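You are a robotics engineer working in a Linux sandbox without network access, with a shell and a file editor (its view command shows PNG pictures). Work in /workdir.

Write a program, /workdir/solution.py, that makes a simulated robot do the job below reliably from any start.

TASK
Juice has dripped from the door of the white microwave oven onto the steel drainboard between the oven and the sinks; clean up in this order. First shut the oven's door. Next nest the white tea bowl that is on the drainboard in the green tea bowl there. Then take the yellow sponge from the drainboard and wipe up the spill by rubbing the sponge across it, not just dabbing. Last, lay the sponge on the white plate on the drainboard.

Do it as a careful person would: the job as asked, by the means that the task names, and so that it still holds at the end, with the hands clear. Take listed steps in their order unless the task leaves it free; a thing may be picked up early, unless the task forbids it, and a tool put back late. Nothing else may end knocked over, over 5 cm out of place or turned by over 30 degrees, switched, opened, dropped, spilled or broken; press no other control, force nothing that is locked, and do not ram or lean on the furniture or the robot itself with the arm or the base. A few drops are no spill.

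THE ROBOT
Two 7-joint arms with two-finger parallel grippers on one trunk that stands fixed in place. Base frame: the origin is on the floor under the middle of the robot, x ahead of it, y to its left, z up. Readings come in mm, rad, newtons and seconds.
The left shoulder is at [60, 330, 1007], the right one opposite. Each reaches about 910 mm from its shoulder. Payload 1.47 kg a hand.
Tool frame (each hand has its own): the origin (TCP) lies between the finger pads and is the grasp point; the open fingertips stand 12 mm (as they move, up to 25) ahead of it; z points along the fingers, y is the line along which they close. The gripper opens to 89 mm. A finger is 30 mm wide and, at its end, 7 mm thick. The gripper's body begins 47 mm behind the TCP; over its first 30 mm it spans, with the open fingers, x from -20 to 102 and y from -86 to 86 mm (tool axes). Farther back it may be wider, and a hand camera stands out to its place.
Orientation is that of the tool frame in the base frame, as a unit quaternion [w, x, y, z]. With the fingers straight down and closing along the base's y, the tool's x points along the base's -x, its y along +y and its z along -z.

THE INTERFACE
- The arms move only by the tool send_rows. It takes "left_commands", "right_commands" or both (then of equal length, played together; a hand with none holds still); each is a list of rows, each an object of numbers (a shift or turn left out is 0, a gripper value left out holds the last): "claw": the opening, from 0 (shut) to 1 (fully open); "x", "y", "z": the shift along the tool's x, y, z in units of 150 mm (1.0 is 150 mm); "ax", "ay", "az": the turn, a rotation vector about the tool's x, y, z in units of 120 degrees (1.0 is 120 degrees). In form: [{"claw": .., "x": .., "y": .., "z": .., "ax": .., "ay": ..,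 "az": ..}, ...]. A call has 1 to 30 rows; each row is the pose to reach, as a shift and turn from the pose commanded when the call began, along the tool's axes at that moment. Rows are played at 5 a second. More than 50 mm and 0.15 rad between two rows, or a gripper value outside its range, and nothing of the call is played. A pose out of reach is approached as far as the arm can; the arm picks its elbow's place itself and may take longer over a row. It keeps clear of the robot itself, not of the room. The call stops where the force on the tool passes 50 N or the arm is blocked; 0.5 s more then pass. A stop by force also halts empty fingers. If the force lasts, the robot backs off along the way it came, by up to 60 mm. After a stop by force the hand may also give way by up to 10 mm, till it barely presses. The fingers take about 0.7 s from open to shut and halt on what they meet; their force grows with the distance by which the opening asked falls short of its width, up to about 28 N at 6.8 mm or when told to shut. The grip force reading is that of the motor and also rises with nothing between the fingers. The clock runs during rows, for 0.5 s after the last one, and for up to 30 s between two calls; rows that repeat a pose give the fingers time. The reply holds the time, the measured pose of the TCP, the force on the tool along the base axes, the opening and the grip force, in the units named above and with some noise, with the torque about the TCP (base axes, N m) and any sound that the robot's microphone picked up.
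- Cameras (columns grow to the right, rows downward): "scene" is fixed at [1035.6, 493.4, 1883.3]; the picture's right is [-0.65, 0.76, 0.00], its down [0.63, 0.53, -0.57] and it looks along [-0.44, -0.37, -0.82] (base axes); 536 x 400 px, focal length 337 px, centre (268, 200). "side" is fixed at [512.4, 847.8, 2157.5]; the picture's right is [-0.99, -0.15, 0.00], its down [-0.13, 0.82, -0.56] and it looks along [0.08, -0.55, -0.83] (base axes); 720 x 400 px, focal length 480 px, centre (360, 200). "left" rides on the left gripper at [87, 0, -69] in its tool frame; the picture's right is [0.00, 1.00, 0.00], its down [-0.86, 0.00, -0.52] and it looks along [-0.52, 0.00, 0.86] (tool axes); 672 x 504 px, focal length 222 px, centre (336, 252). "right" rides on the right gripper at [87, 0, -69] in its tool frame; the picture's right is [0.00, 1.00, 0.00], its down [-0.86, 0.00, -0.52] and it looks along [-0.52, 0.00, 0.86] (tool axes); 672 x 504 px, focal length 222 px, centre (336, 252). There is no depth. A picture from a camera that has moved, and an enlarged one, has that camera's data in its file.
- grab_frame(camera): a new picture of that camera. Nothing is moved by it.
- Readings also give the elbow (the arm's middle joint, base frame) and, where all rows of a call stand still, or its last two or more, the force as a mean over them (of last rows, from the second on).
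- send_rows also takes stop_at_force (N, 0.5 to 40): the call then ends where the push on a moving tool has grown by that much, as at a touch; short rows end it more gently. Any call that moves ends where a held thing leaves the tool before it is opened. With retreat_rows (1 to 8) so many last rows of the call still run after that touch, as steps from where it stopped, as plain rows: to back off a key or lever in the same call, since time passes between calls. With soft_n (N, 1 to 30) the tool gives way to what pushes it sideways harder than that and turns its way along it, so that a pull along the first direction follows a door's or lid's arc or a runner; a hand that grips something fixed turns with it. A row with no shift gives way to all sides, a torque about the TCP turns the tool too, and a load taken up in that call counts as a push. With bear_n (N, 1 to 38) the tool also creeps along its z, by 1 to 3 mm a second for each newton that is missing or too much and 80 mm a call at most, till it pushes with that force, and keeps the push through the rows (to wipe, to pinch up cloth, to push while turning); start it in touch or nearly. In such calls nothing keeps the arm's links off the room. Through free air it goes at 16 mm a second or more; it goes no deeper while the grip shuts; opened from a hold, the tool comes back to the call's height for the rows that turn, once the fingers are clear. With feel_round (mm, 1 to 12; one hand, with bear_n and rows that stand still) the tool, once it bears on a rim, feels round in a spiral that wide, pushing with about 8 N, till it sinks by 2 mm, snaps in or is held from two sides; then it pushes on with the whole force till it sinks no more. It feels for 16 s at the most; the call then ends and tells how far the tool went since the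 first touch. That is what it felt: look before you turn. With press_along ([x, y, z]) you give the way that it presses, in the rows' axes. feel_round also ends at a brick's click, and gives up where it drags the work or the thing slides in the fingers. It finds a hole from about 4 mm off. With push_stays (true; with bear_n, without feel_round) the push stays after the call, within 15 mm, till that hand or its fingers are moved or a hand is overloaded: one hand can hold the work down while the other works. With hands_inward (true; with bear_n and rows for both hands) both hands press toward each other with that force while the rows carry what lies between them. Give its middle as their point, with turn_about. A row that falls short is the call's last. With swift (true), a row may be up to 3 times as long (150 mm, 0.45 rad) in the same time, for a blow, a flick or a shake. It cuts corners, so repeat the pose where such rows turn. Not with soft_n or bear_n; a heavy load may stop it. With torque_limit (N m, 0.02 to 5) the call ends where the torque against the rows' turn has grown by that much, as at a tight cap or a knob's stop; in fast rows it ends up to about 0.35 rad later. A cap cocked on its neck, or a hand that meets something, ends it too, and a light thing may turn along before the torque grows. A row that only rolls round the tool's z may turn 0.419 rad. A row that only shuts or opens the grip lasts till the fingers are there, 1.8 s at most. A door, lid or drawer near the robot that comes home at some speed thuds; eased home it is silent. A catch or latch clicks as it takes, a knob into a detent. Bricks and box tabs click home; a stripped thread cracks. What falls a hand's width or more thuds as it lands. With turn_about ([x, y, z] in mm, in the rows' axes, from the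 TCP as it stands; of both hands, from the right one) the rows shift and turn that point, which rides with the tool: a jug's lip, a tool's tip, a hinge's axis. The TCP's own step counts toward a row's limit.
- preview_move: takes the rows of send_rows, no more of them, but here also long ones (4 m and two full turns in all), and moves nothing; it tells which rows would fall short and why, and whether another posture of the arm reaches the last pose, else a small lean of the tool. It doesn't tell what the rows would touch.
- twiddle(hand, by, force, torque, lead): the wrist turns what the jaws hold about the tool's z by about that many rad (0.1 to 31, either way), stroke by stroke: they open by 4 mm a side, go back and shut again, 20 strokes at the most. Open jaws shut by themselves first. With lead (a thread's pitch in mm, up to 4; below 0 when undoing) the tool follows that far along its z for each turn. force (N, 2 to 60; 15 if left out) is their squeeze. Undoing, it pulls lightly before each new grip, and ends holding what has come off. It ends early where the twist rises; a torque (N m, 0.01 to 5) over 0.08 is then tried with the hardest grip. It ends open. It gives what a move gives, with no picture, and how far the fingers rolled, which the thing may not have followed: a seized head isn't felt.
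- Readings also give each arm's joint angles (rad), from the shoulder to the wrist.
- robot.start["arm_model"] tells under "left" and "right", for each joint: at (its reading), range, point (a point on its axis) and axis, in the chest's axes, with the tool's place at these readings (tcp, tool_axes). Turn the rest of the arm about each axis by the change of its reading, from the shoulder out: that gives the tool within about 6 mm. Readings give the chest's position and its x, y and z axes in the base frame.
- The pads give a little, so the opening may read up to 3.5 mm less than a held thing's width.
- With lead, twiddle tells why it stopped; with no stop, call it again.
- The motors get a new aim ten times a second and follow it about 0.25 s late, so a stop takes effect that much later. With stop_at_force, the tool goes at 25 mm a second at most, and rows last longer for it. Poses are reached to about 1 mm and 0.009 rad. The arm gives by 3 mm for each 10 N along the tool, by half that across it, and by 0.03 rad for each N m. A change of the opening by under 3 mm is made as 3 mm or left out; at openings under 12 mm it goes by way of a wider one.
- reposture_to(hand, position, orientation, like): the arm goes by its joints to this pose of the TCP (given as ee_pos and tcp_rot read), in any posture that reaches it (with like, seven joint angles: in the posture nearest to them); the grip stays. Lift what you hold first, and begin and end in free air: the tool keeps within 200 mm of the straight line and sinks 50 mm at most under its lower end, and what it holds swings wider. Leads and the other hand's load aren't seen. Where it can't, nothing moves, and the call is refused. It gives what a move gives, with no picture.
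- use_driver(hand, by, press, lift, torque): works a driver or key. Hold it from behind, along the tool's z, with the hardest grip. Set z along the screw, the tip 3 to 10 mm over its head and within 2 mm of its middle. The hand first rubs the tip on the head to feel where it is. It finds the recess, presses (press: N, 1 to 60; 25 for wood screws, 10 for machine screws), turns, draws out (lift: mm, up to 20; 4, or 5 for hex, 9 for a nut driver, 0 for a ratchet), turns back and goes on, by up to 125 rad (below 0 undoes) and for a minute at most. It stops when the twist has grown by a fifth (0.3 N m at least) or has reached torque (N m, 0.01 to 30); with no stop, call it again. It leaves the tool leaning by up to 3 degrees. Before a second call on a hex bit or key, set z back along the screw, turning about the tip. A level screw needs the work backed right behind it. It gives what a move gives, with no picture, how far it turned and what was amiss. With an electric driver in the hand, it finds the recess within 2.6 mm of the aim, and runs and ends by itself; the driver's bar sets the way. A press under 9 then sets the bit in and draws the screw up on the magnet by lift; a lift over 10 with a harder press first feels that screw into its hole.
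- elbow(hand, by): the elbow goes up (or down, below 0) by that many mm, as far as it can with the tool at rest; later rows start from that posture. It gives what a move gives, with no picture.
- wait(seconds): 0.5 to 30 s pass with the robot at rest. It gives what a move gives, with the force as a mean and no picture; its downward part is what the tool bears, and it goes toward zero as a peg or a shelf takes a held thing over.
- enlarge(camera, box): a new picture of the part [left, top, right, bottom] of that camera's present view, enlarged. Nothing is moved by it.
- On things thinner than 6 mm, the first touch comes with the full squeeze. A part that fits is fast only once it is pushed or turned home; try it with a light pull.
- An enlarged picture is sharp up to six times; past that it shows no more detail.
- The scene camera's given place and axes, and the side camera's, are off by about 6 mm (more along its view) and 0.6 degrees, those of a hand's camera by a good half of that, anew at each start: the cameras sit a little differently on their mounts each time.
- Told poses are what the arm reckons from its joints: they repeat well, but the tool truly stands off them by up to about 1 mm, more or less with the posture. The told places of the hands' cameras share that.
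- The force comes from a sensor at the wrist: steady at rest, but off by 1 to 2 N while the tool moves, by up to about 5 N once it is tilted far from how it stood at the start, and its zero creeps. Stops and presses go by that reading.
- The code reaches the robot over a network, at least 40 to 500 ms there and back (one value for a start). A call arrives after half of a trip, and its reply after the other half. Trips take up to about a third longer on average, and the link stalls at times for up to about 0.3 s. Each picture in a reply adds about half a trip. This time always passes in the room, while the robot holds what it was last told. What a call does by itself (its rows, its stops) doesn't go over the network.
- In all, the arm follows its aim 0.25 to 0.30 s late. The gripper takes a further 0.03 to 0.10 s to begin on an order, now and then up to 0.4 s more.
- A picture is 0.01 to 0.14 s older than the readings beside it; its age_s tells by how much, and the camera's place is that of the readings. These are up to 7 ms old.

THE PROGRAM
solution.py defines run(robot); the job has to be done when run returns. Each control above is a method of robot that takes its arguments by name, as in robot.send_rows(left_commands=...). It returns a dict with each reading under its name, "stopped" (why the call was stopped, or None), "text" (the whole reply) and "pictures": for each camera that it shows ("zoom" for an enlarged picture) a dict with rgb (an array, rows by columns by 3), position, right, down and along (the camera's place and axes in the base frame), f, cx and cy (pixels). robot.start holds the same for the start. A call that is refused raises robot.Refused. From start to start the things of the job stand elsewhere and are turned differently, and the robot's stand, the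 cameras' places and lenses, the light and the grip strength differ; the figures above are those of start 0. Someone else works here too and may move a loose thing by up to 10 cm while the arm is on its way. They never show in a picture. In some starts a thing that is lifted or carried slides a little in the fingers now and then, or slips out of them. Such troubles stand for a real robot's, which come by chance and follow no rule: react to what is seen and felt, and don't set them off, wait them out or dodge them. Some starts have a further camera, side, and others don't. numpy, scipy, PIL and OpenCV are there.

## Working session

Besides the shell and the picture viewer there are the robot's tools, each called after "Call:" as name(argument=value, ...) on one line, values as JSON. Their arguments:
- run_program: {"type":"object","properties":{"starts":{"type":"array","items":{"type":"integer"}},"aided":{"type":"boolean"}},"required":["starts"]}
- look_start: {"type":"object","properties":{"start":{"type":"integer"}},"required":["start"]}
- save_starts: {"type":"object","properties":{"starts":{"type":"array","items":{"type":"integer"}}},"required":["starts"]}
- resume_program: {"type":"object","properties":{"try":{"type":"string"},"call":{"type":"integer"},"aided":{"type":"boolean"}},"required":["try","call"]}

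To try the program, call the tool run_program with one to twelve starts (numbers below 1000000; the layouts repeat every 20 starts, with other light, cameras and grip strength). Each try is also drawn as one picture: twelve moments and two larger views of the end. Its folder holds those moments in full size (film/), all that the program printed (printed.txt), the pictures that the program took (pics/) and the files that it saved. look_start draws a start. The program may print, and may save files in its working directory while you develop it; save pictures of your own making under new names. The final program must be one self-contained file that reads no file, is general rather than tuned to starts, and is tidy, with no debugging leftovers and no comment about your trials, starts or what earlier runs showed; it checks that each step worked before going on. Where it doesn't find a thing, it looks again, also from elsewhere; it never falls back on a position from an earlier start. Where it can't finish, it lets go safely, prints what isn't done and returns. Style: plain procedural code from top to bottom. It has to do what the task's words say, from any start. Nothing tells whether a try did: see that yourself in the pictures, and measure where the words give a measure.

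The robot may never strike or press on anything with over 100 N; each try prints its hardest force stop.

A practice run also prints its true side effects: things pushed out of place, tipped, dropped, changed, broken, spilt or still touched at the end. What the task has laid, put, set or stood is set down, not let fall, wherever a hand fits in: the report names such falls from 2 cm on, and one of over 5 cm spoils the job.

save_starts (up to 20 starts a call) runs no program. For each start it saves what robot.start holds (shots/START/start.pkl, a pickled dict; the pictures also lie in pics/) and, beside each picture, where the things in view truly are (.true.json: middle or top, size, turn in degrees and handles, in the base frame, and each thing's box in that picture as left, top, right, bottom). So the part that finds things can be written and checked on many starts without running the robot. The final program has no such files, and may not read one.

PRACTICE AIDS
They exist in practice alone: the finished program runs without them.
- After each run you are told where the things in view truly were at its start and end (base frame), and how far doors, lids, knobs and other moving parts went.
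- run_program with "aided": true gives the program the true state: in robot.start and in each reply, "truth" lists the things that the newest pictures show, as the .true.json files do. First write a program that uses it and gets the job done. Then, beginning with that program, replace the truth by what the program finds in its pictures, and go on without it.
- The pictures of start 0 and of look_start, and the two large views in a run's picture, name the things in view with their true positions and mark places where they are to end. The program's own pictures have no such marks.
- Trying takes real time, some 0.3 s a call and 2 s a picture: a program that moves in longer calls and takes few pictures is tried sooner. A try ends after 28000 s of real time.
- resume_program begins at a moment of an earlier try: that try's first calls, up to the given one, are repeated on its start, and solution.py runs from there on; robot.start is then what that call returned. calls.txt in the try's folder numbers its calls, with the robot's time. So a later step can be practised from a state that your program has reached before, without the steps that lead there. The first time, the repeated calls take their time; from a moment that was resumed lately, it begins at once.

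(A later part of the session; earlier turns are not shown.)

```bash
cd /workdir; mkdir -p dev; cat > dev/summ.py <<'E'
import pickle,json,glob,sys,numpy as np
for i in map(int,sys.argv[1:]):
    s=pickle.load(open(f'shots/{i}/start.pkl','rb'))
    th={}
    for f in sorted(glob.glob(f'shots/{i}/pics/*.true.json')):
        for t in json.load(open(f))['things']:
            th[(t['name'],tuple(t['centre']))]=t
    print('==',i,list(s['pictures']),'L',s['left_ee_pos'],'R',s['right_ee_pos'],'chest',s['chest position'], s['chest axes'][0])
    for c in ('scene','side'):
        if c in s['pictures']:
            p=s['pictures'][c]; print('   cam',c,p['position'],p['along'],p['f'],p['rgb'].shape)
    p=s['pictures']['left'];print('   left f',p['f'],p['rgb'].shape)
    for t in th.values():
        print('   ',{k:v for k,v in t.items() if k not in('box','moves','shut_open','tilt')})
E
python3 dev/summ.py $(seq 0 19)
```

```text
== 0 ['scene', 'right', 'left', 'side'] L [365.7, 140.1, 1174.2] R [352.4, -603.6, 1176.6] chest [0.0, -0.1, 1006.9] [1.0, -0.0004, 0.0]
   cam scene [1035.6  493.4 1883.3] [-0.4356 -0.3697 -0.8207] 336.8 (400, 536, 3)
   cam side [ 512.4  847.8 2157.5] [ 0.0849 -0.5486 -0.8318] 479.8 (400, 720, 3)
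   left f 222.2 (504, 672, 3)
    {'name': 'microwave door', 'centre': [650.0, -253.0, 946.0], 'handles': [[532.0, -353.0, 946.0]], 'axis': [0.0, 0.0, -1.0], 'pivot': [724.0, -97.0, 940.0], 'now': 30.0}
    {'name': 'tea bowl', 'centre': [573.0, 16.0, 877.0], 'size': [114.0, 108.0, 53.0], 'yaw': -82.0, 'foot_top_z': [850.0, 903.0]}
    {'name': 'tea bowl', 'centre': [888.0, 230.0, 877.0], 'size': [114.0, 108.0, 53.0], 'yaw': 106.0, 'foot_top_z': [850.0, 903.0]}
    {'name': 'sponge', 'centre': [880.0, 420.0, 868.0], 'corners': [[853.0, 370.0, 872.0], [914.0, 374.0, 875.0], [907.0, 470.0, 872.0], [846.0, 465.0, 875.0]], 'top_z': 885.0}
    {'name': 'plate', 'centre': [613.0, 415.0, 864.0], 'size': [200.0, 190.0, 29.0], 'yaw': -99.0, 'foot_top_z': [850.0, 879.0]}
    {'name': 'microwave power dial', 'centre': [710.0, -499.0, 999.0], 'handles': [[710.0, -499.0, 999.0]], 'axis': [1.0, 0.0, 0.0], 'pivot': [724.0, -499.0, 999.0], 'now': 180.0}
== 1 ['scene', 'right', 'left', 'side'] L [415.6, 204.2, 1105.2] R [345.1, -611.3, 1108.2] chest [-0.2, 0.1, 1007.1] [1.0, -0.0004, 0.0]
   cam scene [ 305.7 -916.4 1581. ] [ 0.2603  0.8023 -0.5371] 541.7 (400, 536, 3)
   cam side [ 262.3  688.9 2180.4] [ 0.2498 -0.4809 -0.8404] 527.0 (400, 720, 3)
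   left f 222.2 (504, 672, 3)
    {'name': 'microwave door', 'centre': [650.0, -303.0, 946.0], 'handles': [[532.0, -403.0, 946.0]], 'axis': [0.0, 0.0, -1.0], 'pivot': [724.0, -147.0, 940.0], 'now': 30.0}
    {'name': 'tea bowl', 'centre': [705.0, 185.0, 877.0], 'size': [114.0, 108.0, 53.0], 'yaw': 169.0, 'foot_top_z': [850.0, 903.0]}
    {'name': 'tea bowl', 'centre': [886.0, 190.0, 877.0], 'size': [114.0, 108.0, 53.0], 'yaw': 2.0, 'foot_top_z': [850.0, 903.0]}
    {'name': 'sponge', 'centre': [880.0, 370.0, 868.0], 'corners': [[853.0, 320.0, 872.0], [914.0, 324.0, 875.0], [907.0, 420.0, 872.0], [846.0, 415.0, 875.0]], 'top_z': 885.0}
    {'name': 'plate', 'centre': [593.0, 388.0, 864.0], 'size': [200.0, 190.0, 29.0], 'yaw': -95.0, 'foot_top_z': [850.0, 879.0]}
    {'name': 'microwave power dial', 'centre': [710.0, -549.0, 999.0], 'handles': [[710.0, -549.0, 999.0]], 'axis': [1.0, 0.0, 0.0], 'pivot': [724.0, -549.0, 999.0], 'now': 180.0}
    {'name': 'microwave timer dial', 'centre': [710.0, -549.0, 902.0], 'handles': [[710.0, -549.0, 902.0]], 'axis': [1.0, 0.0, 0.0], 'pivot': [724.0, -549.0, 902.0], 'now': 0.0}
== 2 ['scene', 'right', 'left', 'side'] L [376.6, 107.1, 1123.1] R [311.7, -641.6, 1170.6] chest [0.1, -0.2, 1007.0] [1.0, 0.0, 0.0]
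   cam scene [ 607.   777.8 2161.3] [ 0.0181 -0.5513 -0.8341] 458.7 (400, 536, 3)
   cam side [ 570.9 -960.9 2161.4] [-0.0244  0.591  -0.8063] 549.5 (400, 720, 3)
   left f 222.2 (504, 672, 3)
    {'name': 'microwave door', 'centre': [650.0, -353.0, 946.0], 'handles': [[533.0, -453.0, 946.0]], 'axis': [0.0, 0.0, -1.0], 'pivot': [724.0, -197.0, 940.0], 'now': 30.0}
    {'name': 'tea bowl', 'centre': [539.0, -65.0, 877.0], 'size': [114.0, 108.0, 53.0], 'yaw': -173.0, 'foot_top_z': [850.0, 903.0]}
    {'name': 'tea bowl', 'centre': [830.0, 110.0, 877.0], 'size': [114.0, 108.0, 53.0], 'yaw': -102.0, 'foot_top_z': [850.0, 903.0]}
    {'name': 'sponge', 'centre': [880.0, 320.0, 868.0], 'corners': [[853.0, 270.0, 872.0], [914.0, 275.0, 875.0], [907.0, 370.0, 872.0], [846.0, 365.0, 875.0]], 'top_z': 885.0}
    {'name': 'plate', 'centre': [679.0, 356.0, 864.0], 'size': [200.0, 190.0, 29.0], 'yaw': 4.0, 'foot_top_z': [850.0, 879.0]}
    {'name': 'microwave power dial', 'centre': [710.0, -598.0, 999.0], 'handles': [[710.0, -598.0, 999.0]], 'axis': [1.0, 0.0, 0.0], 'pivot': [724.0, -598.0, 999.0], 'now': 180.0}
== 3 ['scene', 'right', 'left', 'side'] L [381.0, 92.8, 1080.6] R [292.0, -656.8, 1084.5] chest [0.1, -0.1, 1006.8] [1.0, -0.0004, 0.0]
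   cam scene [ 516.2 -872.9 1776. ] [-0.0058  0.664  -0.7477] 418.3 (400, 536, 3)
   cam side [ 660.4  833.9 2111.8] [-0.0336 -0.5926 -0.8048] 441.5 (400, 720, 3)
   left f 222.2 (504, 672, 3)
    {'name': 'microwave door', 'centre': [650.0, -403.0, 946.0], 'handles': [[532.0, -503.0, 946.0]], 'axis': [0.0, 0.0, -1.0], 'pivot': [724.0, -247.0, 940.0], 'now': 30.0}
    {'name': 'tea bowl', 'centre': [582.0, -114.0, 877.0], 'size': [114.0, 108.0, 53.0], 'yaw': 83.0, 'foot_top_z': [850.0, 903.0]}
    {'name': 'tea bowl', 'centre': [780.0, 96.0, 877.0], 'size': [114.0, 108.0, 53.0], 'yaw': -125.0, 'foot_top_z': [850.0, 903.0]}
    {'name': 'sponge', 'centre': [880.0, 270.0, 868.0], 'corners': [[853.0, 220.0, 872.0], [914.0, 224.0, 875.0], [907.0, 320.0, 872.0], [846.0, 315.0, 875.0]], 'top_z': 885.0}
    {'name': 'plate', 'centre': [623.0, 329.0, 864.0], 'size': [200.0, 190.0, 29.0], 'yaw': -35.0, 'foot_top_z': [850.0, 879.0]}
    {'name': 'microwave power dial', 'centre': [710.0, -649.0, 999.0], 'handles': [[710.0, -649.0, 999.0]], 'axis': [1.0, 0.0, 0.0], 'pivot': [724.0, -649.0, 999.0], 'now': 180.0}
== 4 ['scene', 'right', 'left', 'side'] L [376.7, 108.4, 1184.1] R [336.0, -620.2, 1164.7] chest [-0.2, -0.0, 1007.0] [1.0, -0.0004, 0.0]
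   cam scene [ 446.7  624.1 1899.4] [ 0.1675 -0.5058 -0.8462] 355.8 (400, 536, 3)
   cam side [ 469.  -693.2 1899.6] [ 0.0447  0.584  -0.8105] 412.8 (400, 720, 3)
   left f 222.2 (504, 672, 3)
    {'name': 'microwave door', 'centre': [650.0, -303.0, 946.0], 'handles': [[532.0, -403.0, 946.0]], 'axis': [0.0, 0.0, -1.0], 'pivot': [724.0, -147.0, 940.0], 'now': 30.0}
    {'name': 'tea bowl', 'centre': [570.0, -10.0, 877.0], 'size': [114.0, 108.0, 53.0], 'yaw': 40.0, 'foot_top_z': [850.0, 903.0]}
    {'name': 'tea bowl', 'centre': [830.0, 160.0, 877.0], 'size': [114.0, 108.0, 53.0], 'yaw': -102.0, 'foot_top_z': [850.0, 903.0]}
    {'name': 'sponge', 'centre': [880.0, 370.0, 868.0], 'corners': [[853.0, 320.0, 872.0], [914.0, 324.0, 875.0], [907.0, 420.0, 872.0], [846.0, 415.0, 875.0]], 'top_z': 885.0}
    {'name': 'plate', 'centre': [617.0, 459.0, 864.0], 'size': [200.0, 190.0, 29.0], 'yaw': -1.0, 'foot_top_z': [850.0, 879.0]}
    {'name': 'microwave power dial', 'centre': [710.0, -549.0, 999.0], 'handles': [[710.0, -549.0, 999.0]], 'axis': [1.0, 0.0, 0.0], 'pivot': [724.0, -549.0, 999.0], 'now': 180.0}
== 5 ['scene', 'right', 'left', 'side'] L [364.5, 141.2, 1160.6] R [323.5, -631.0, 1158.4] chest [0.1, 0.0, 1007.0] [1.0, -0.0004, 0.0]
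   cam scene [ 564.2 -940.6 1667.1] [-0.0764  0.7538 -0.6527] 463.6 (400, 536, 3)
   cam side [ 288.1  714.9 1696. ] [ 0.3907 -0.6188 -0.6814] 433.1 (400, 720, 3)
   left f 222.2 (504, 672, 3)
    {'name': 'microwave door', 'centre': [650.0, -353.0, 946.0], 'handles': [[532.0, -453.0, 946.0]], 'axis': [0.0, 0.0, -1.0], 'pivot': [724.0, -197.0, 940.0], 'now': 30.0}
    {'name': 'tea bowl', 'centre': [661.0, 132.0, 877.0], 'size': [114.0, 108.0, 53.0], 'yaw': -16.0, 'foot_top_z': [850.0, 903.0]}
    {'name': 'tea bowl', 'centre': [830.0, 110.0, 877.0], 'size': [114.0, 108.0, 53.0], 'yaw': -102.0, 'foot_top_z': [850.0, 903.0]}
    {'name': 'sponge', 'centre': [880.0, 320.0, 868.0], 'corners': [[853.0, 270.0, 872.0], [914.0, 274.0, 875.0], [907.0, 370.0, 872.0], [846.0, 365.0, 875.0]], 'top_z': 885.0}
    {'name': 'plate', 'centre': [635.0, 366.0, 864.0], 'size': [200.0, 190.0, 29.0], 'yaw': 78.0, 'foot_top_z': [850.0, 879.0]}
    {'name': 'microwave power dial', 'centre': [710.0, -599.0, 999.0], 'handles': [[710.0, -599.0, 999.0]], 'axis': [1.0, 0.0, 0.0], 'pivot': [724.0, -599.0, 999.0], 'now': 180.0}
== 6 ['scene', 'right', 'left', 'side'] L [364.6, 143.4, 1116.7] R [450.1, -668.1, 1058.9] chest [0.2, 0.2, 1007.1] [1.0, -0.0004, 0.0]
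   cam scene [ 538.6 1325.  2205.2] [ 0.0542 -0.7115 -0.7006] 549.5 (400, 536, 3)
   cam side [ 606.4 -846.8 1776. ] [-0.0872  0.7095 -0.6993] 480.5 (400, 720, 3)
   left f 222.2 (504, 672, 3)
    {'name': 'microwave door', 'centre': [650.0, -253.0, 946.0], 'handles': [[532.0, -353.0, 946.0]], 'axis': [0.0, 0.0, -1.0], 'pivot': [724.0, -97.0, 940.0], 'now': 30.0}
    {'name': 'tea bowl', 'centre': [591.0, 155.0, 877.0], 'size': [114.0, 108.0, 53.0], 'yaw': 111.0, 'foot_top_z': [850.0, 903.0]}
    {'name': 'tea bowl', 'centre': [807.0, 297.0, 877.0], 'size': [114.0, 108.0, 53.0], 'yaw': -2.0, 'foot_top_z': [850.0, 903.0]}
    {'name': 'sponge', 'centre': [880.0, 420.0, 868.0], 'corners': [[853.0, 370.0, 872.0], [914.0, 374.0, 875.0], [907.0, 470.0, 872.0], [846.0, 465.0, 875.0]], 'top_z': 885.0}
    {'name': 'plate', 'centre': [621.0, 423.0, 864.0], 'size': [200.0, 190.0, 29.0], 'yaw': -91.0, 'foot_top_z': [850.0, 879.0]}
    {'name': 'microwave power dial', 'centre': [710.0, -499.0, 999.0], 'handles': [[710.0, -499.0, 999.0]], 'axis': [1.0, 0.0, 0.0], 'pivot': [724.0, -499.0, 999.0], 'now': 180.0}
    {'name': 'samovar tap key', 'centre': [770.0, -780.0, 1053.0], 'handles': [[770.0, -780.0, 1057.0]], 'axis': [0.0, 0.0, -1.0], 'pivot': [770.0, -780.0, 1025.0], 'now': 0.0}
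    {'name': 'microwave timer dial', 'centre': [710.0, -499.0, 902.0], 'handles': [[710.0, -499.0, 902.0]], 'axis': [1.0, 0.0, 0.0], 'pivot': [724.0, -499.0, 902.0], 'now': 0.0}
    {'name': 'filled tea ball', 'centre': [540.0, -930.0, 837.0], 'size': [40.0, 40.0, 64.0], 'yaw': 180.0, 'foot_top_z': [805.0, 869.0]}
    {'name': 'samovar drip tray', 'centre': [690.0, -780.0, 811.0], 'size': [260.0, 240.0, 12.0], 'yaw': -90.0, 'foot_top_z': [805.0, 817.0]}
    {'name': 'samovar switch', 'centre': [804.0, -713.0, 857.0], 'handles': [[795.0, -713.0, 857.0]], 'axis': [1.0, 0.0, 0.0], 'pivot': [818.0, -713.0, 857.0], 'now': 0.0}
== 7 ['scene', 'right', 'left', 'side'] L [340.2, 193.7, 1126.7] R [449.2, -669.2, 1059.3] chest [-0.1, -0.1, 1006.9] [1.0, 0.0, 0.0]
   cam scene [ 180.4 -697.2 1817.7] [ 0.3923  0.6127 -0.6861] 509.1 (400, 536, 3)
   cam side [ 427.4  969.3 2064.6] [ 0.1444 -0.6202 -0.771 ] 493.6 (400, 720, 3)
   left f 222.2 (504, 672, 3)
    {'name': 'microwave door', 'centre': [650.0, -253.0, 946.0], 'handles': [[533.0, -353.0, 946.0]], 'axis': [0.0, 0.0, -1.0], 'pivot': [724.0, -97.0, 940.0], 'now': 30.0}
    {'name': 'tea bowl', 'centre': [614.0, 175.0, 877.0], 'size': [114.0, 108.0, 53.0], 'yaw': 76.0, 'foot_top_z': [850.0, 903.0]}
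    {'name': 'tea bowl', 'centre': [893.0, 223.0, 877.0], 'size': [114.0, 108.0, 53.0], 'yaw': -76.0, 'foot_top_z': [850.0, 903.0]}
    {'name': 'sponge', 'centre': [880.0, 420.0, 868.0], 'corners': [[853.0, 370.0, 872.0], [914.0, 375.0, 875.0], [907.0, 470.0, 872.0], [846.0, 465.0, 875.0]], 'top_z': 885.0}
    {'name': 'plate', 'centre': [696.0, 468.0, 864.0], 'size': [200.0, 190.0, 29.0], 'yaw': -172.0, 'foot_top_z': [850.0, 879.0]}
    {'name': 'microwave power dial', 'centre': [710.0, -498.0, 999.0], 'handles': [[710.0, -498.0, 999.0]], 'axis': [1.0, 0.0, 0.0], 'pivot': [724.0, -498.0, 999.0], 'now': 180.0}
    {'name': 'samovar tap key', 'centre': [770.0, -780.0, 1053.0], 'handles': [[770.0, -780.0, 1057.0]], 'axis': [0.0, 0.0, -1.0], 'pivot': [770.0, -780.0, 1025.0], 'now': 0.0}
    {'name': 'microwave timer dial', 'centre': [710.0, -498.0, 902.0], 'handles': [[710.0, -498.0, 902.0]], 'axis': [1.0, 0.0, 0.0], 'pivot': [724.0, -498.0, 902.0], 'now': 0.0}
    {'name': 'filled tea ball', 'centre': [540.0, -930.0, 837.0], 'size': [40.0, 40.0, 64.0], 'yaw': 180.0, 'foot_top_z': [805.0, 869.0]}
    {'name': 'samovar drip tray', 'centre': [690.0, -780.0, 811.0], 'size': [260.0, 240.0, 12.0], 'yaw': -90.0, 'foot_top_z': [805.0, 817.0]}
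    {'name': 'samovar switch', 'centre': [804.0, -713.0, 857.0], 'handles': [[795.0, -713.0, 857.0]], 'axis': [1.0, 0.0, 0.0], 'pivot': [818.0, -713.0, 857.0], 'now': 0.0}
== 8 ['scene', 'right', 'left', 'side'] L [366.3, 138.0, 1120.3] R [317.9, -636.3, 1109.7] chest [0.1, -0.2, 1006.9] [1.0, -0.0004, 0.0]
   cam scene [ 505.5 -771.1 1838.2] [ 0.0073  0.6126 -0.7904] 410.5 (400, 536, 3)
   cam side [ 657.1  616.8 1838. ] [-0.0119 -0.5565 -0.8308] 327.3 (400, 720, 3)
   left f 222.2 (504, 672, 3)
    {'name': 'microwave door', 'centre': [650.0, -353.0, 946.0], 'handles': [[532.0, -453.0, 946.0]], 'axis': [0.0, 0.0, -1.0], 'pivot': [724.0, -197.0, 940.0], 'now': 30.0}
    {'name': 'tea bowl', 'centre': [597.0, 80.0, 877.0], 'size': [114.0, 108.0, 53.0], 'yaw': 47.0, 'foot_top_z': [850.0, 903.0]}
    {'name': 'tea bowl', 'centre': [799.0, 94.0, 877.0], 'size': [114.0, 108.0, 53.0], 'yaw': 107.0, 'foot_top_z': [850.0, 903.0]}
    {'name': 'sponge', 'centre': [880.0, 320.0, 868.0], 'corners': [[853.0, 270.0, 872.0], [914.0, 274.0, 875.0], [907.0, 370.0, 872.0], [846.0, 365.0, 875.0]], 'top_z': 885.0}
    {'name': 'plate', 'centre': [659.0, 351.0, 864.0], 'size': [200.0, 190.0, 29.0], 'yaw': -152.0, 'foot_top_z': [850.0, 879.0]}
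    {'name': 'microwave power dial', 'centre': [710.0, -599.0, 999.0], 'handles': [[710.0, -599.0, 999.0]], 'axis': [1.0, 0.0, 0.0], 'pivot': [724.0, -599.0, 999.0], 'now': 180.0}
    {'name': 'microwave timer dial', 'centre': [710.0, -599.0, 902.0], 'handles': [[710.0, -599.0, 902.0]], 'axis': [1.0, 0.0, 0.0], 'pivot': [724.0, -599.0, 902.0], 'now': 0.0}
== 9 ['scene', 'right', 'left', 'side'] L [374.9, 113.4, 1137.2] R [343.8, -612.3, 1132.1] chest [-0.0, 0.1, 1006.9] [1.0, -0.0004, 0.0]
   cam scene [  -20.8 -1403.7  2076.9] [ 0.322   0.758  -0.5672] 549.5 (400, 536, 3)
   cam side [ 895.1 -859.9 1645.1] [-0.3794  0.6758 -0.6319] 501.7 (400, 720, 3)
   left f 222.2 (504, 672, 3)
    {'name': 'microwave door', 'centre': [650.0, -303.0, 946.0], 'handles': [[532.0, -403.0, 946.0]], 'axis': [0.0, 0.0, -1.0], 'pivot': [724.0, -147.0, 940.0], 'now': 30.0}
    {'name': 'tea bowl', 'centre': [537.0, 171.0, 877.0], 'size': [114.0, 108.0, 53.0], 'yaw': -94.0, 'foot_top_z': [850.0, 903.0]}
    {'name': 'tea bowl', 'centre': [714.0, 188.0, 877.0], 'size': [114.0, 108.0, 53.0], 'yaw': -23.0, 'foot_top_z': [850.0, 903.0]}
    {'name': 'sponge', 'centre': [880.0, 370.0, 868.0], 'corners': [[853.0, 320.0, 872.0], [914.0, 324.0, 875.0], [907.0, 420.0, 872.0], [846.0, 415.0, 875.0]], 'top_z': 885.0}
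    {'name': 'plate', 'centre': [603.0, 409.0, 864.0], 'size': [200.0, 190.0, 29.0], 'yaw': -82.0, 'foot_top_z': [850.0, 879.0]}
    {'name': 'microwave power dial', 'centre': [710.0, -549.0, 999.0], 'handles': [[710.0, -549.0, 999.0]], 'axis': [1.0, 0.0, 0.0], 'pivot': [724.0, -549.0, 999.0], 'now': 180.0}
    {'name': 'microwave timer dial', 'centre': [710.0, -549.0, 902.0], 'handles': [[710.0, -549.0, 902.0]], 'axis': [1.0, 0.0, 0.0], 'pivot': [724.0, -549.0, 902.0], 'now': 0.0}
== 10 ['scene', 'right', 'left', 'side'] L [352.7, 169.8, 1143.2] R [345.1, -611.1, 1102.0] chest [-0.0, -0.1, 1007.0] [1.0, -0.0004, 0.0]
   cam scene [ 298.1  784.9 2179.2] [ 0.2155 -0.5159 -0.8291] 498.3 (400, 536, 3)
   cam side [1063.5  409.1 1898.5] [-0.4424 -0.3019 -0.8445] 368.8 (400, 720, 3)
   left f 222.2 (504, 672, 3)
    {'name': 'microwave door', 'centre': [650.0, -303.0, 946.0], 'handles': [[532.0, -403.0, 946.0]], 'axis': [0.0, 0.0, -1.0], 'pivot': [724.0, -147.0, 940.0], 'now': 30.0}
    {'name': 'tea bowl', 'centre': [593.0, 137.0, 877.0], 'size': [114.0, 108.0, 53.0], 'yaw': -148.0, 'foot_top_z': [850.0, 903.0]}
    {'name': 'tea bowl', 'centre': [757.0, 213.0, 877.0], 'size': [114.0, 108.0, 53.0], 'yaw': -85.0, 'foot_top_z': [850.0, 903.0]}
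    {'name': 'sponge', 'centre': [880.0, 370.0, 868.0], 'corners': [[853.0, 320.0, 872.0], [914.0, 324.0, 875.0], [907.0, 420.0, 872.0], [846.0, 415.0, 875.0]], 'top_z': 885.0}
    {'name': 'plate', 'centre': [618.0, 433.0, 864.0], 'size': [200.0, 190.0, 29.0], 'yaw': -30.0, 'foot_top_z': [850.0, 879.0]}
    {'name': 'microwave power dial', 'centre': [710.0, -549.0, 999.0], 'handles': [[710.0, -549.0, 999.0]], 'axis': [1.0, 0.0, 0.0], 'pivot': [724.0, -549.0, 999.0], 'now': 180.0}
    {'name': 'microwave timer dial', 'centre': [710.0, -549.0, 902.0], 'handles': [[710.0, -549.0, 902.0]], 'axis': [1.0, 0.0, 0.0], 'pivot': [724.0, -549.0, 902.0], 'now': 0.0}
== 11 ['scene', 'right', 'left', 'side'] L [377.0, 106.0, 1164.8] R [309.5, -643.0, 1147.8] chest [0.1, 0.0, 1006.9] [1.0, -0.0004, 0.0]
   cam scene [ 643.2  772.7 2094.5] [-0.0042 -0.5867 -0.8098] 473.9 (400, 536, 3)
   cam side [  519.6 -1019.9  2094.8] [ 0.0071  0.6414 -0.7671] 549.5 (400, 720, 3)
   left f 222.2 (504, 672, 3)
    {'name': 'microwave door', 'centre': [650.0, -353.0, 946.0], 'handles': [[532.0, -453.0, 946.0]], 'axis': [0.0, 0.0, -1.0], 'pivot': [724.0, -197.0, 940.0], 'now': 30.0}
    {'name': 'tea bowl', 'centre': [552.0, 13.0, 877.0], 'size': [114.0, 108.0, 53.0], 'yaw': -63.0, 'foot_top_z': [850.0, 903.0]}
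    {'name': 'tea bowl', 'centre': [773.0, 89.0, 877.0], 'size': [114.0, 108.0, 53.0], 'yaw': -94.0, 'foot_top_z': [850.0, 903.0]}
    {'name': 'sponge', 'centre': [880.0, 320.0, 868.0], 'corners': [[853.0, 270.0, 872.0], [914.0, 274.0, 875.0], [907.0, 370.0, 872.0], [846.0, 365.0, 875.0]], 'top_z': 885.0}
    {'name': 'plate', 'centre': [630.0, 281.0, 864.0], 'size': [200.0, 190.0, 29.0], 'yaw': 80.0, 'foot_top_z': [850.0, 879.0]}
    {'name': 'microwave power dial', 'centre': [710.0, -599.0, 999.0], 'handles': [[710.0, -599.0, 999.0]], 'axis': [1.0, 0.0, 0.0], 'pivot': [724.0, -599.0, 999.0], 'now': 180.0}
== 12 ['scene', 'right', 'left', 'side'] L [362.6, 147.7, 1106.1] R [340.6, -615.9, 1107.8] chest [-0.1, -0.2, 1007.0] [1.0, 0.0, 0.0]
   cam scene [ 743.6  759.7 1762.9] [-0.1643 -0.5974 -0.7849] 324.4 (400, 536, 3)
   cam side [ 419.8 -808.  1766.8] [ 0.1216  0.6971 -0.7066] 450.6 (400, 720, 3)
   left f 222.2 (504, 672, 3)
    {'name': 'microwave door', 'centre': [650.0, -303.0, 946.0], 'handles': [[533.0, -403.0, 946.0]], 'axis': [0.0, 0.0, -1.0], 'pivot': [724.0, -147.0, 940.0], 'now': 30.0}
    {'name': 'tea bowl', 'centre': [570.0, 131.0, 877.0], 'size': [114.0, 108.0, 53.0], 'yaw': 136.0, 'foot_top_z': [850.0, 903.0]}
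    {'name': 'tea bowl', 'centre': [789.0, 134.0, 877.0], 'size': [114.0, 108.0, 53.0], 'yaw': -8.0, 'foot_top_z': [850.0, 903.0]}
    {'name': 'sponge', 'centre': [880.0, 370.0, 868.0], 'corners': [[853.0, 320.0, 872.0], [914.0, 325.0, 875.0], [907.0, 420.0, 872.0], [846.0, 415.0, 875.0]], 'top_z': 885.0}
    {'name': 'plate', 'centre': [611.0, 430.0, 864.0], 'size': [200.0, 190.0, 29.0], 'yaw': -61.0, 'foot_top_z': [850.0, 879.0]}
    {'name': 'microwave power dial', 'centre': [710.0, -548.0, 999.0], 'handles': [[710.0, -548.0, 999.0]], 'axis': [1.0, 0.0, 0.0], 'pivot': [724.0, -548.0, 999.0], 'now': 180.0}
    {'name': 'microwave timer dial', 'centre': [710.0, -548.0, 902.0], 'handles': [[710.0, -548.0, 902.0]], 'axis': [1.0, 0.0, 0.0], 'pivot': [724.0, -548.0, 902.0], 'now': 0.0}
== 13 ['scene', 'right', 'left', 'side'] L [378.4, 101.5, 1096.1] R [331.6, -624.5, 1150.9] chest [-0.0, 0.0, 1007.0] [1.0, -0.0004, 0.0]
   cam scene [  690.8 -1072.8  2046.4] [-0.1296  0.6695 -0.7314] 549.5 (400, 536, 3)
   cam side [ 512.7  583.8 1790.9] [ 0.1596 -0.5889 -0.7923] 397.3 (400, 720, 3)
   left f 222.2 (504, 672, 3)
    {'name': 'microwave door', 'centre': [650.0, -303.0, 946.0], 'handles': [[532.0, -403.0, 946.0]], 'axis': [0.0, 0.0, -1.0], 'pivot': [724.0, -147.0, 940.0], 'now': 30.0}
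    {'name': 'tea bowl', 'centre': [568.0, 84.0, 877.0], 'size': [114.0, 108.0, 53.0], 'yaw': 112.0, 'foot_top_z': [850.0, 903.0]}
    {'name': 'tea bowl', 'centre': [830.0, 160.0, 877.0], 'size': [114.0, 108.0, 53.0], 'yaw': -102.0, 'foot_top_z': [850.0, 903.0]}
    {'name': 'sponge', 'centre': [880.0, 370.0, 868.0], 'corners': [[853.0, 320.0, 872.0], [914.0, 324.0, 875.0], [907.0, 420.0, 872.0], [846.0, 415.0, 875.0]], 'top_z': 885.0}
    {'name': 'plate', 'centre': [617.0, 276.0, 864.0], 'size': [200.0, 190.0, 29.0], 'yaw': -179.0, 'foot_top_z': [850.0, 879.0]}
    {'name': 'microwave power dial', 'centre': [710.0, -549.0, 999.0], 'handles': [[710.0, -549.0, 999.0]], 'axis': [1.0, 0.0, 0.0], 'pivot': [724.0, -549.0, 999.0], 'now': 180.0}
== 14 ['scene', 'right', 'left', 'side'] L [368.8, 132.6, 1116.6] R [359.4, -595.3, 1112.6] chest [-0.1, -0.0, 1007.0] [1.0, -0.0004, 0.0]
   cam scene [  331.5 -1209.7  1761.7] [ 0.1467  0.8421 -0.5189] 549.5 (400, 536, 3)
   cam side [ 386.5 1103.5 1893.7] [ 0.1808 -0.7219 -0.668 ] 523.8 (400, 720, 3)
   left f 222.2 (504, 672, 3)
    {'name': 'microwave door', 'centre': [650.0, -253.0, 946.0], 'handles': [[532.0, -353.0, 946.0]], 'axis': [0.0, 0.0, -1.0], 'pivot': [724.0, -97.0, 940.0], 'now': 30.0}
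    {'name': 'tea bowl', 'centre': [578.0, 181.0, 877.0], 'size': [114.0, 108.0, 53.0], 'yaw': 135.0, 'foot_top_z': [850.0, 903.0]}
    {'name': 'tea bowl', 'centre': [830.0, 210.0, 877.0], 'size': [114.0, 108.0, 53.0], 'yaw': -102.0, 'foot_top_z': [850.0, 903.0]}
    {'name': 'sponge', 'centre': [880.0, 420.0, 868.0], 'corners': [[853.0, 370.0, 872.0], [914.0, 374.0, 875.0], [907.0, 470.0, 872.0], [846.0, 465.0, 875.0]], 'top_z': 885.0}
    {'name': 'plate', 'centre': [634.0, 434.0, 864.0], 'size': [200.0, 190.0, 29.0], 'yaw': 35.0, 'foot_top_z': [850.0, 879.0]}
    {'name': 'microwave power dial', 'centre': [710.0, -499.0, 999.0], 'handles': [[710.0, -499.0, 999.0]], 'axis': [1.0, 0.0, 0.0], 'pivot': [724.0, -499.0, 999.0], 'now': 180.0}
    {'name': 'microwave timer dial', 'centre': [710.0, -499.0, 902.0], 'handles': [[710.0, -499.0, 902.0]], 'axis': [1.0, 0.0, 0.0], 'pivot': [724.0, -499.0, 902.0], 'now': 0.0}
== 15 ['scene', 'right', 'left', 'side'] L [372.3, 119.2, 1171.8] R [341.6, -614.8, 1111.9] chest [0.1, 0.2, 1006.8] [1.0, -0.0004, 0.0]
   cam scene [  187.2 -1319.7  2271.2] [ 0.2269  0.7031 -0.6739] 549.5 (400, 536, 3)
   cam side [ 506.   894.1 1581.2] [ 0.1635 -0.7646 -0.6234] 390.0 (400, 720, 3)
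   left f 222.2 (504, 672, 3)
    {'name': 'microwave door', 'centre': [650.0, -303.0, 946.0], 'handles': [[532.0, -403.0, 946.0]], 'axis': [0.0, 0.0, -1.0], 'pivot': [724.0, -147.0, 940.0], 'now': 30.0}
    {'name': 'tea bowl', 'centre': [649.0, 137.0, 877.0], 'size': [114.0, 108.0, 53.0], 'yaw': 173.0, 'foot_top_z': [850.0, 903.0]}
    {'name': 'tea bowl', 'centre': [830.0, 160.0, 877.0], 'size': [114.0, 108.0, 53.0], 'yaw': -102.0, 'foot_top_z': [850.0, 903.0]}
    {'name': 'sponge', 'centre': [880.0, 370.0, 868.0], 'corners': [[853.0, 320.0, 872.0], [914.0, 324.0, 875.0], [907.0, 420.0, 872.0], [846.0, 415.0, 875.0]], 'top_z': 885.0}
    {'name': 'plate', 'centre': [620.0, 412.0, 864.0], 'size': [200.0, 190.0, 29.0], 'yaw': -142.0, 'foot_top_z': [850.0, 879.0]}
    {'name': 'microwave power dial', 'centre': [710.0, -549.0, 999.0], 'handles': [[710.0, -549.0, 999.0]], 'axis': [1.0, 0.0, 0.0], 'pivot': [724.0, -549.0, 999.0], 'now': 180.0}
    {'name': 'microwave timer dial', 'centre': [710.0, -549.0, 902.0], 'handles': [[710.0, -549.0, 902.0]], 'axis': [1.0, 0.0, 0.0], 'pivot': [724.0, -549.0, 902.0], 'now': 0.0}
== 16 ['scene', 'right', 'left', 'side'] L [382.6, 83.8, 1097.6] R [374.0, -273.3, 1132.3] chest [0.1, -0.0, 1006.9] [1.0, -0.0004, 0.0]
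   cam scene [ 439.4 -810.7 1609.1] [ 0.0639  0.7388 -0.6709] 399.3 (400, 536, 3)
   cam side [  878.3 -1532.9  1861.3] [-0.1936  0.8359 -0.5137] 549.5 (400, 720, 3)
   left f 222.2 (504, 672, 3)
    {'name': 'microwave door', 'centre': [650.0, -353.0, 946.0], 'handles': [[532.0, -453.0, 946.0]], 'axis': [0.0, 0.0, -1.0], 'pivot': [724.0, -197.0, 940.0], 'now': 30.0}
    {'name': 'tea bowl', 'centre': [568.0, -88.0, 877.0], 'size': [114.0, 108.0, 53.0], 'yaw': 28.0, 'foot_top_z': [850.0, 903.0]}
    {'name': 'tea bowl', 'centre': [886.0, 180.0, 877.0], 'size': [114.0, 108.0, 53.0], 'yaw': 80.0, 'foot_top_z': [850.0, 903.0]}
    {'name': 'sponge', 'centre': [880.0, 320.0, 868.0], 'corners': [[853.0, 270.0, 872.0], [914.0, 274.0, 875.0], [907.0, 370.0, 872.0], [846.0, 365.0, 875.0]], 'top_z': 885.0}
    {'name': 'plate', 'centre': [604.0, 335.0, 864.0], 'size': [200.0, 190.0, 29.0], 'yaw': 152.0, 'foot_top_z': [850.0, 879.0]}
== 17 ['scene', 'right', 'left', 'side'] L [374.5, 113.0, 1188.5] R [343.5, -613.5, 1140.6] chest [-0.2, -0.0, 1007.0] [1.0, -0.0004, 0.0]
   cam scene [ 333.2 -832.1 2191.7] [ 0.1588  0.5617 -0.812 ] 541.7 (400, 536, 3)
   cam side [ 550.7  584.2 1907. ] [ 0.0865 -0.4901 -0.8674] 340.0 (400, 720, 3)
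   left f 222.2 (504, 672, 3)
    {'name': 'microwave door', 'centre': [650.0, -303.0, 946.0], 'handles': [[532.0, -403.0, 946.0]], 'axis': [0.0, 0.0, -1.0], 'pivot': [724.0, -147.0, 940.0], 'now': 30.0}
    {'name': 'tea bowl', 'centre': [578.0, 122.0, 877.0], 'size': [114.0, 108.0, 53.0], 'yaw': 147.0, 'foot_top_z': [850.0, 903.0]}
    {'name': 'tea bowl', 'centre': [846.0, 226.0, 877.0], 'size': [114.0, 108.0, 53.0], 'yaw': -174.0, 'foot_top_z': [850.0, 903.0]}
    {'name': 'sponge', 'centre': [880.0, 370.0, 868.0], 'corners': [[853.0, 320.0, 872.0], [914.0, 324.0, 875.0], [907.0, 420.0, 872.0], [846.0, 415.0, 875.0]], 'top_z': 885.0}
    {'name': 'plate', 'centre': [614.0, 393.0, 864.0], 'size': [200.0, 190.0, 29.0], 'yaw': -145.0, 'foot_top_z': [850.0, 879.0]}
    {'name': 'microwave power dial', 'centre': [710.0, -549.0, 999.0], 'handles': [[710.0, -549.0, 999.0]], 'axis': [1.0, 0.0, 0.0], 'pivot': [724.0, -549.0, 999.0], 'now': 180.0}
    {'name': 'microwave timer dial', 'centre': [710.0, -549.0, 902.0], 'handles': [[710.0, -549.0, 902.0]], 'axis': [1.0, 0.0, 0.0], 'pivot': [724.0, -549.0, 902.0], 'now': 0.0}
== 18 ['scene', 'right', 'left', 'side'] L [378.8, 100.3, 1130.0] R [332.7, -623.4, 1168.1] chest [-0.2, -0.2, 1007.1] [1.0, -0.0004, 0.0]
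   cam scene [ 543.  -879.7 1723.9] [-0.0375  0.7321 -0.6802] 463.0 (400, 536, 3)
   cam side [ 631.9 1009.8 1950.8] [ 0.0113 -0.6985 -0.7155] 487.6 (400, 720, 3)
   left f 222.2 (504, 672, 3)
    {'name': 'microwave door', 'centre': [650.0, -303.0, 946.0], 'handles': [[532.0, -403.0, 946.0]], 'axis': [0.0, 0.0, -1.0], 'pivot': [724.0, -147.0, 940.0], 'now': 30.0}
    {'name': 'tea bowl', 'centre': [562.0, 20.0, 877.0], 'size': [114.0, 108.0, 53.0], 'yaw': 164.0, 'foot_top_z': [850.0, 903.0]}
    {'name': 'tea bowl', 'centre': [728.0, 160.0, 877.0], 'size': [114.0, 108.0, 53.0], 'yaw': 4.0, 'foot_top_z': [850.0, 903.0]}
    {'name': 'sponge', 'centre': [880.0, 370.0, 868.0], 'corners': [[853.0, 320.0, 872.0], [914.0, 324.0, 875.0], [907.0, 420.0, 872.0], [846.0, 415.0, 875.0]], 'top_z': 885.0}
    {'name': 'plate', 'centre': [700.0, 368.0, 864.0], 'size': [200.0, 190.0, 29.0], 'yaw': 77.0, 'foot_top_z': [850.0, 879.0]}
    {'name': 'microwave power dial', 'centre': [710.0, -549.0, 999.0], 'handles': [[710.0, -549.0, 999.0]], 'axis': [1.0, 0.0, 0.0], 'pivot': [724.0, -549.0, 999.0], 'now': 180.0}
== 19 ['scene', 'right', 'left', 'side'] L [423.7, 185.3, 1080.4] R [338.8, -617.4, 1114.8] chest [-0.0, 0.1, 1007.2] [1.0, -0.0004, 0.0]
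   cam scene [ 421.3  804.9 2174.8] [ 0.1391 -0.5308 -0.836 ] 473.1 (400, 536, 3)
   cam side [1063.1  671.8 2174.8] [-0.3564 -0.4188 -0.8352] 429.7 (400, 720, 3)
   left f 222.2 (504, 672, 3)
    {'name': 'microwave door', 'centre': [650.0, -303.0, 946.0], 'handles': [[532.0, -403.0, 946.0]], 'axis': [0.0, 0.0, -1.0], 'pivot': [724.0, -147.0, 940.0], 'now': 30.0}
    {'name': 'tea bowl', 'centre': [575.0, 83.0, 877.0], 'size': [114.0, 108.0, 53.0], 'yaw': -176.0, 'foot_top_z': [850.0, 903.0]}
    {'name': 'tea bowl', 'centre': [792.0, 154.0, 877.0], 'size': [114.0, 108.0, 53.0], 'yaw': 55.0, 'foot_top_z': [850.0, 903.0]}
    {'name': 'sponge', 'centre': [880.0, 370.0, 868.0], 'corners': [[853.0, 320.0, 872.0], [914.0, 324.0, 875.0], [907.0, 420.0, 872.0], [846.0, 415.0, 875.0]], 'top_z': 885.0}
    {'name': 'plate', 'centre': [636.0, 420.0, 864.0], 'size': [200.0, 190.0, 29.0], 'yaw': 73.0, 'foot_top_z': [850.0, 879.0]}
    {'name': 'microwave power dial', 'centre': [710.0, -549.0, 999.0], 'handles': [[710.0, -549.0, 999.0]], 'axis': [1.0, 0.0, 0.0], 'pivot': [724.0, -549.0, 999.0], 'now': 180.0}
    {'name': 'microwave timer dial', 'centre': [710.0, -549.0, 902.0], 'handles': [[710.0, -549.0, 902.0]], 'axis': [1.0, 0.0, 0.0], 'pivot': [724.0, -549.0, 902.0], 'now': 0.0}
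```

```bash
cd /workdir; cat > dev/mont.py <<'E'
import sys,cv2,numpy as np
def mont(files,out,cols,scale=1.0,labels=None):
    ims=[cv2.imread(f) if isinstance(f,str) else f for f in files]
    ims=[cv2.resize(i,None,fx=scale,fy=scale,interpolation=cv2.INTER_AREA if scale<1 else cv2.INTER_CUBIC) for i in ims]
    h=max(i.shape[0] for i in ims);w=max(i.shape[1] for i in ims)
    rows=(len(ims)+cols-1)//cols
    o=np.zeros((rows*h,cols*w,3),np.uint8)
    for k,i in enumerate(ims):
        i=i.copy()
        if labels: cv2.putText(i,str(labels[k]),(4,16),0,0.55,(0,255,0),2)
        o[k//cols*h:k//cols*h+i.shape[0],k%cols*w:k%cols*w+i.shape[1]]=i
    cv2.imwrite(out,o)
if __name__=='__main__':
    mont(sys.argv[4:],sys.argv[1],int(sys.argv[2]),float(sys.argv[3]),labels=[f.replace('shots/','').replace('pics/','')[-28:] for f in sys.argv[4:]])
E
python3 dev/mont.py dev/m1.png 3 1 $(for i in 1 2 3 4 5 6 7 8 9; do echo shots/$i/pics/000_scene.png; done)
python3 dev/mont.py dev/m2.png 2 1.3 $(for i in 0 1 2 3; do echo shots/$i/pics/000_left.png; done)
```

```text
(no output)
```

View /workdir/dev/m1.png

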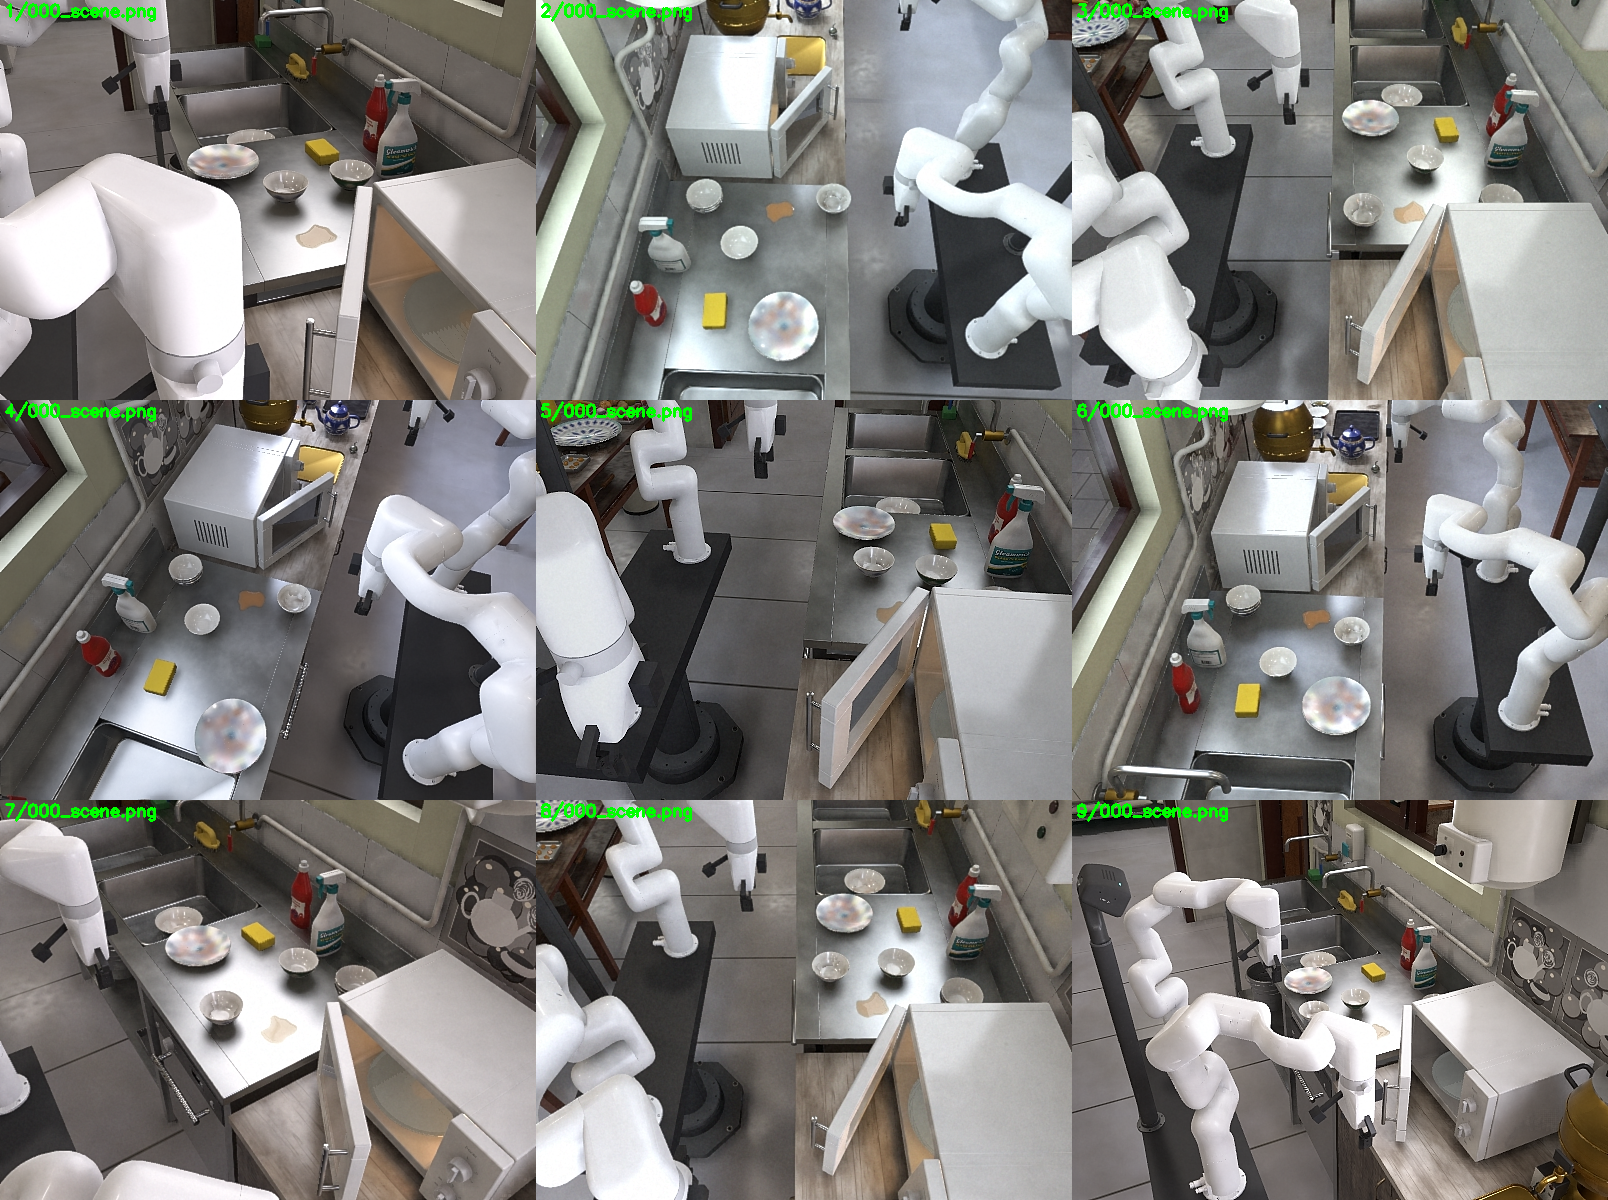

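View /workdir/dev/m2.png

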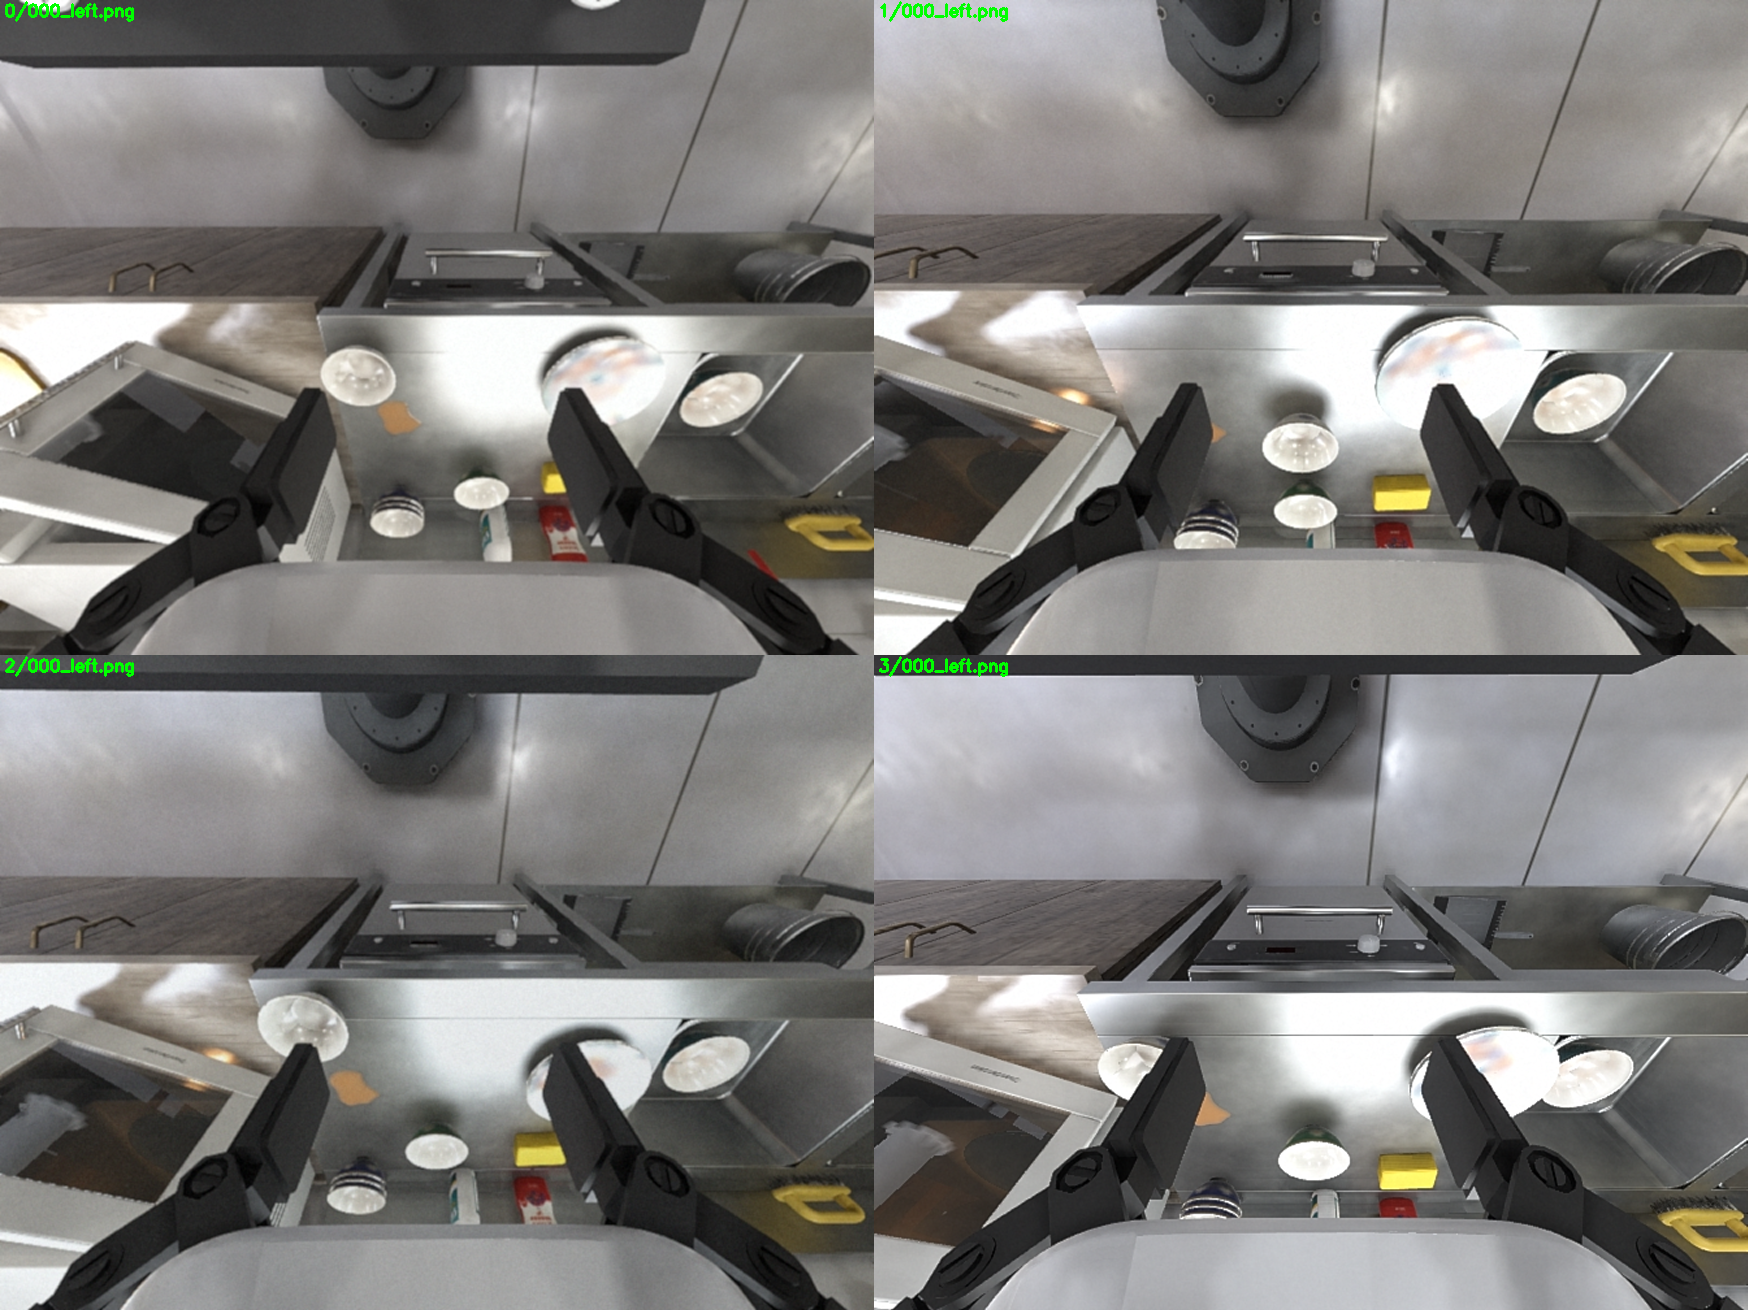

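```bash
cd /workdir; python3 dev/mont.py dev/m1.png 4 0.9 $(for i in 10 11 12 13 14 15 16 17 18 19; do echo shots/$i/pics/000_scene.png; done)
python3 dev/mont.py dev/m2.png 2 1.3 $(for i in 1 6 16 3; do echo shots/$i/pics/000_right.png; done)
```

```text
(no output)
```

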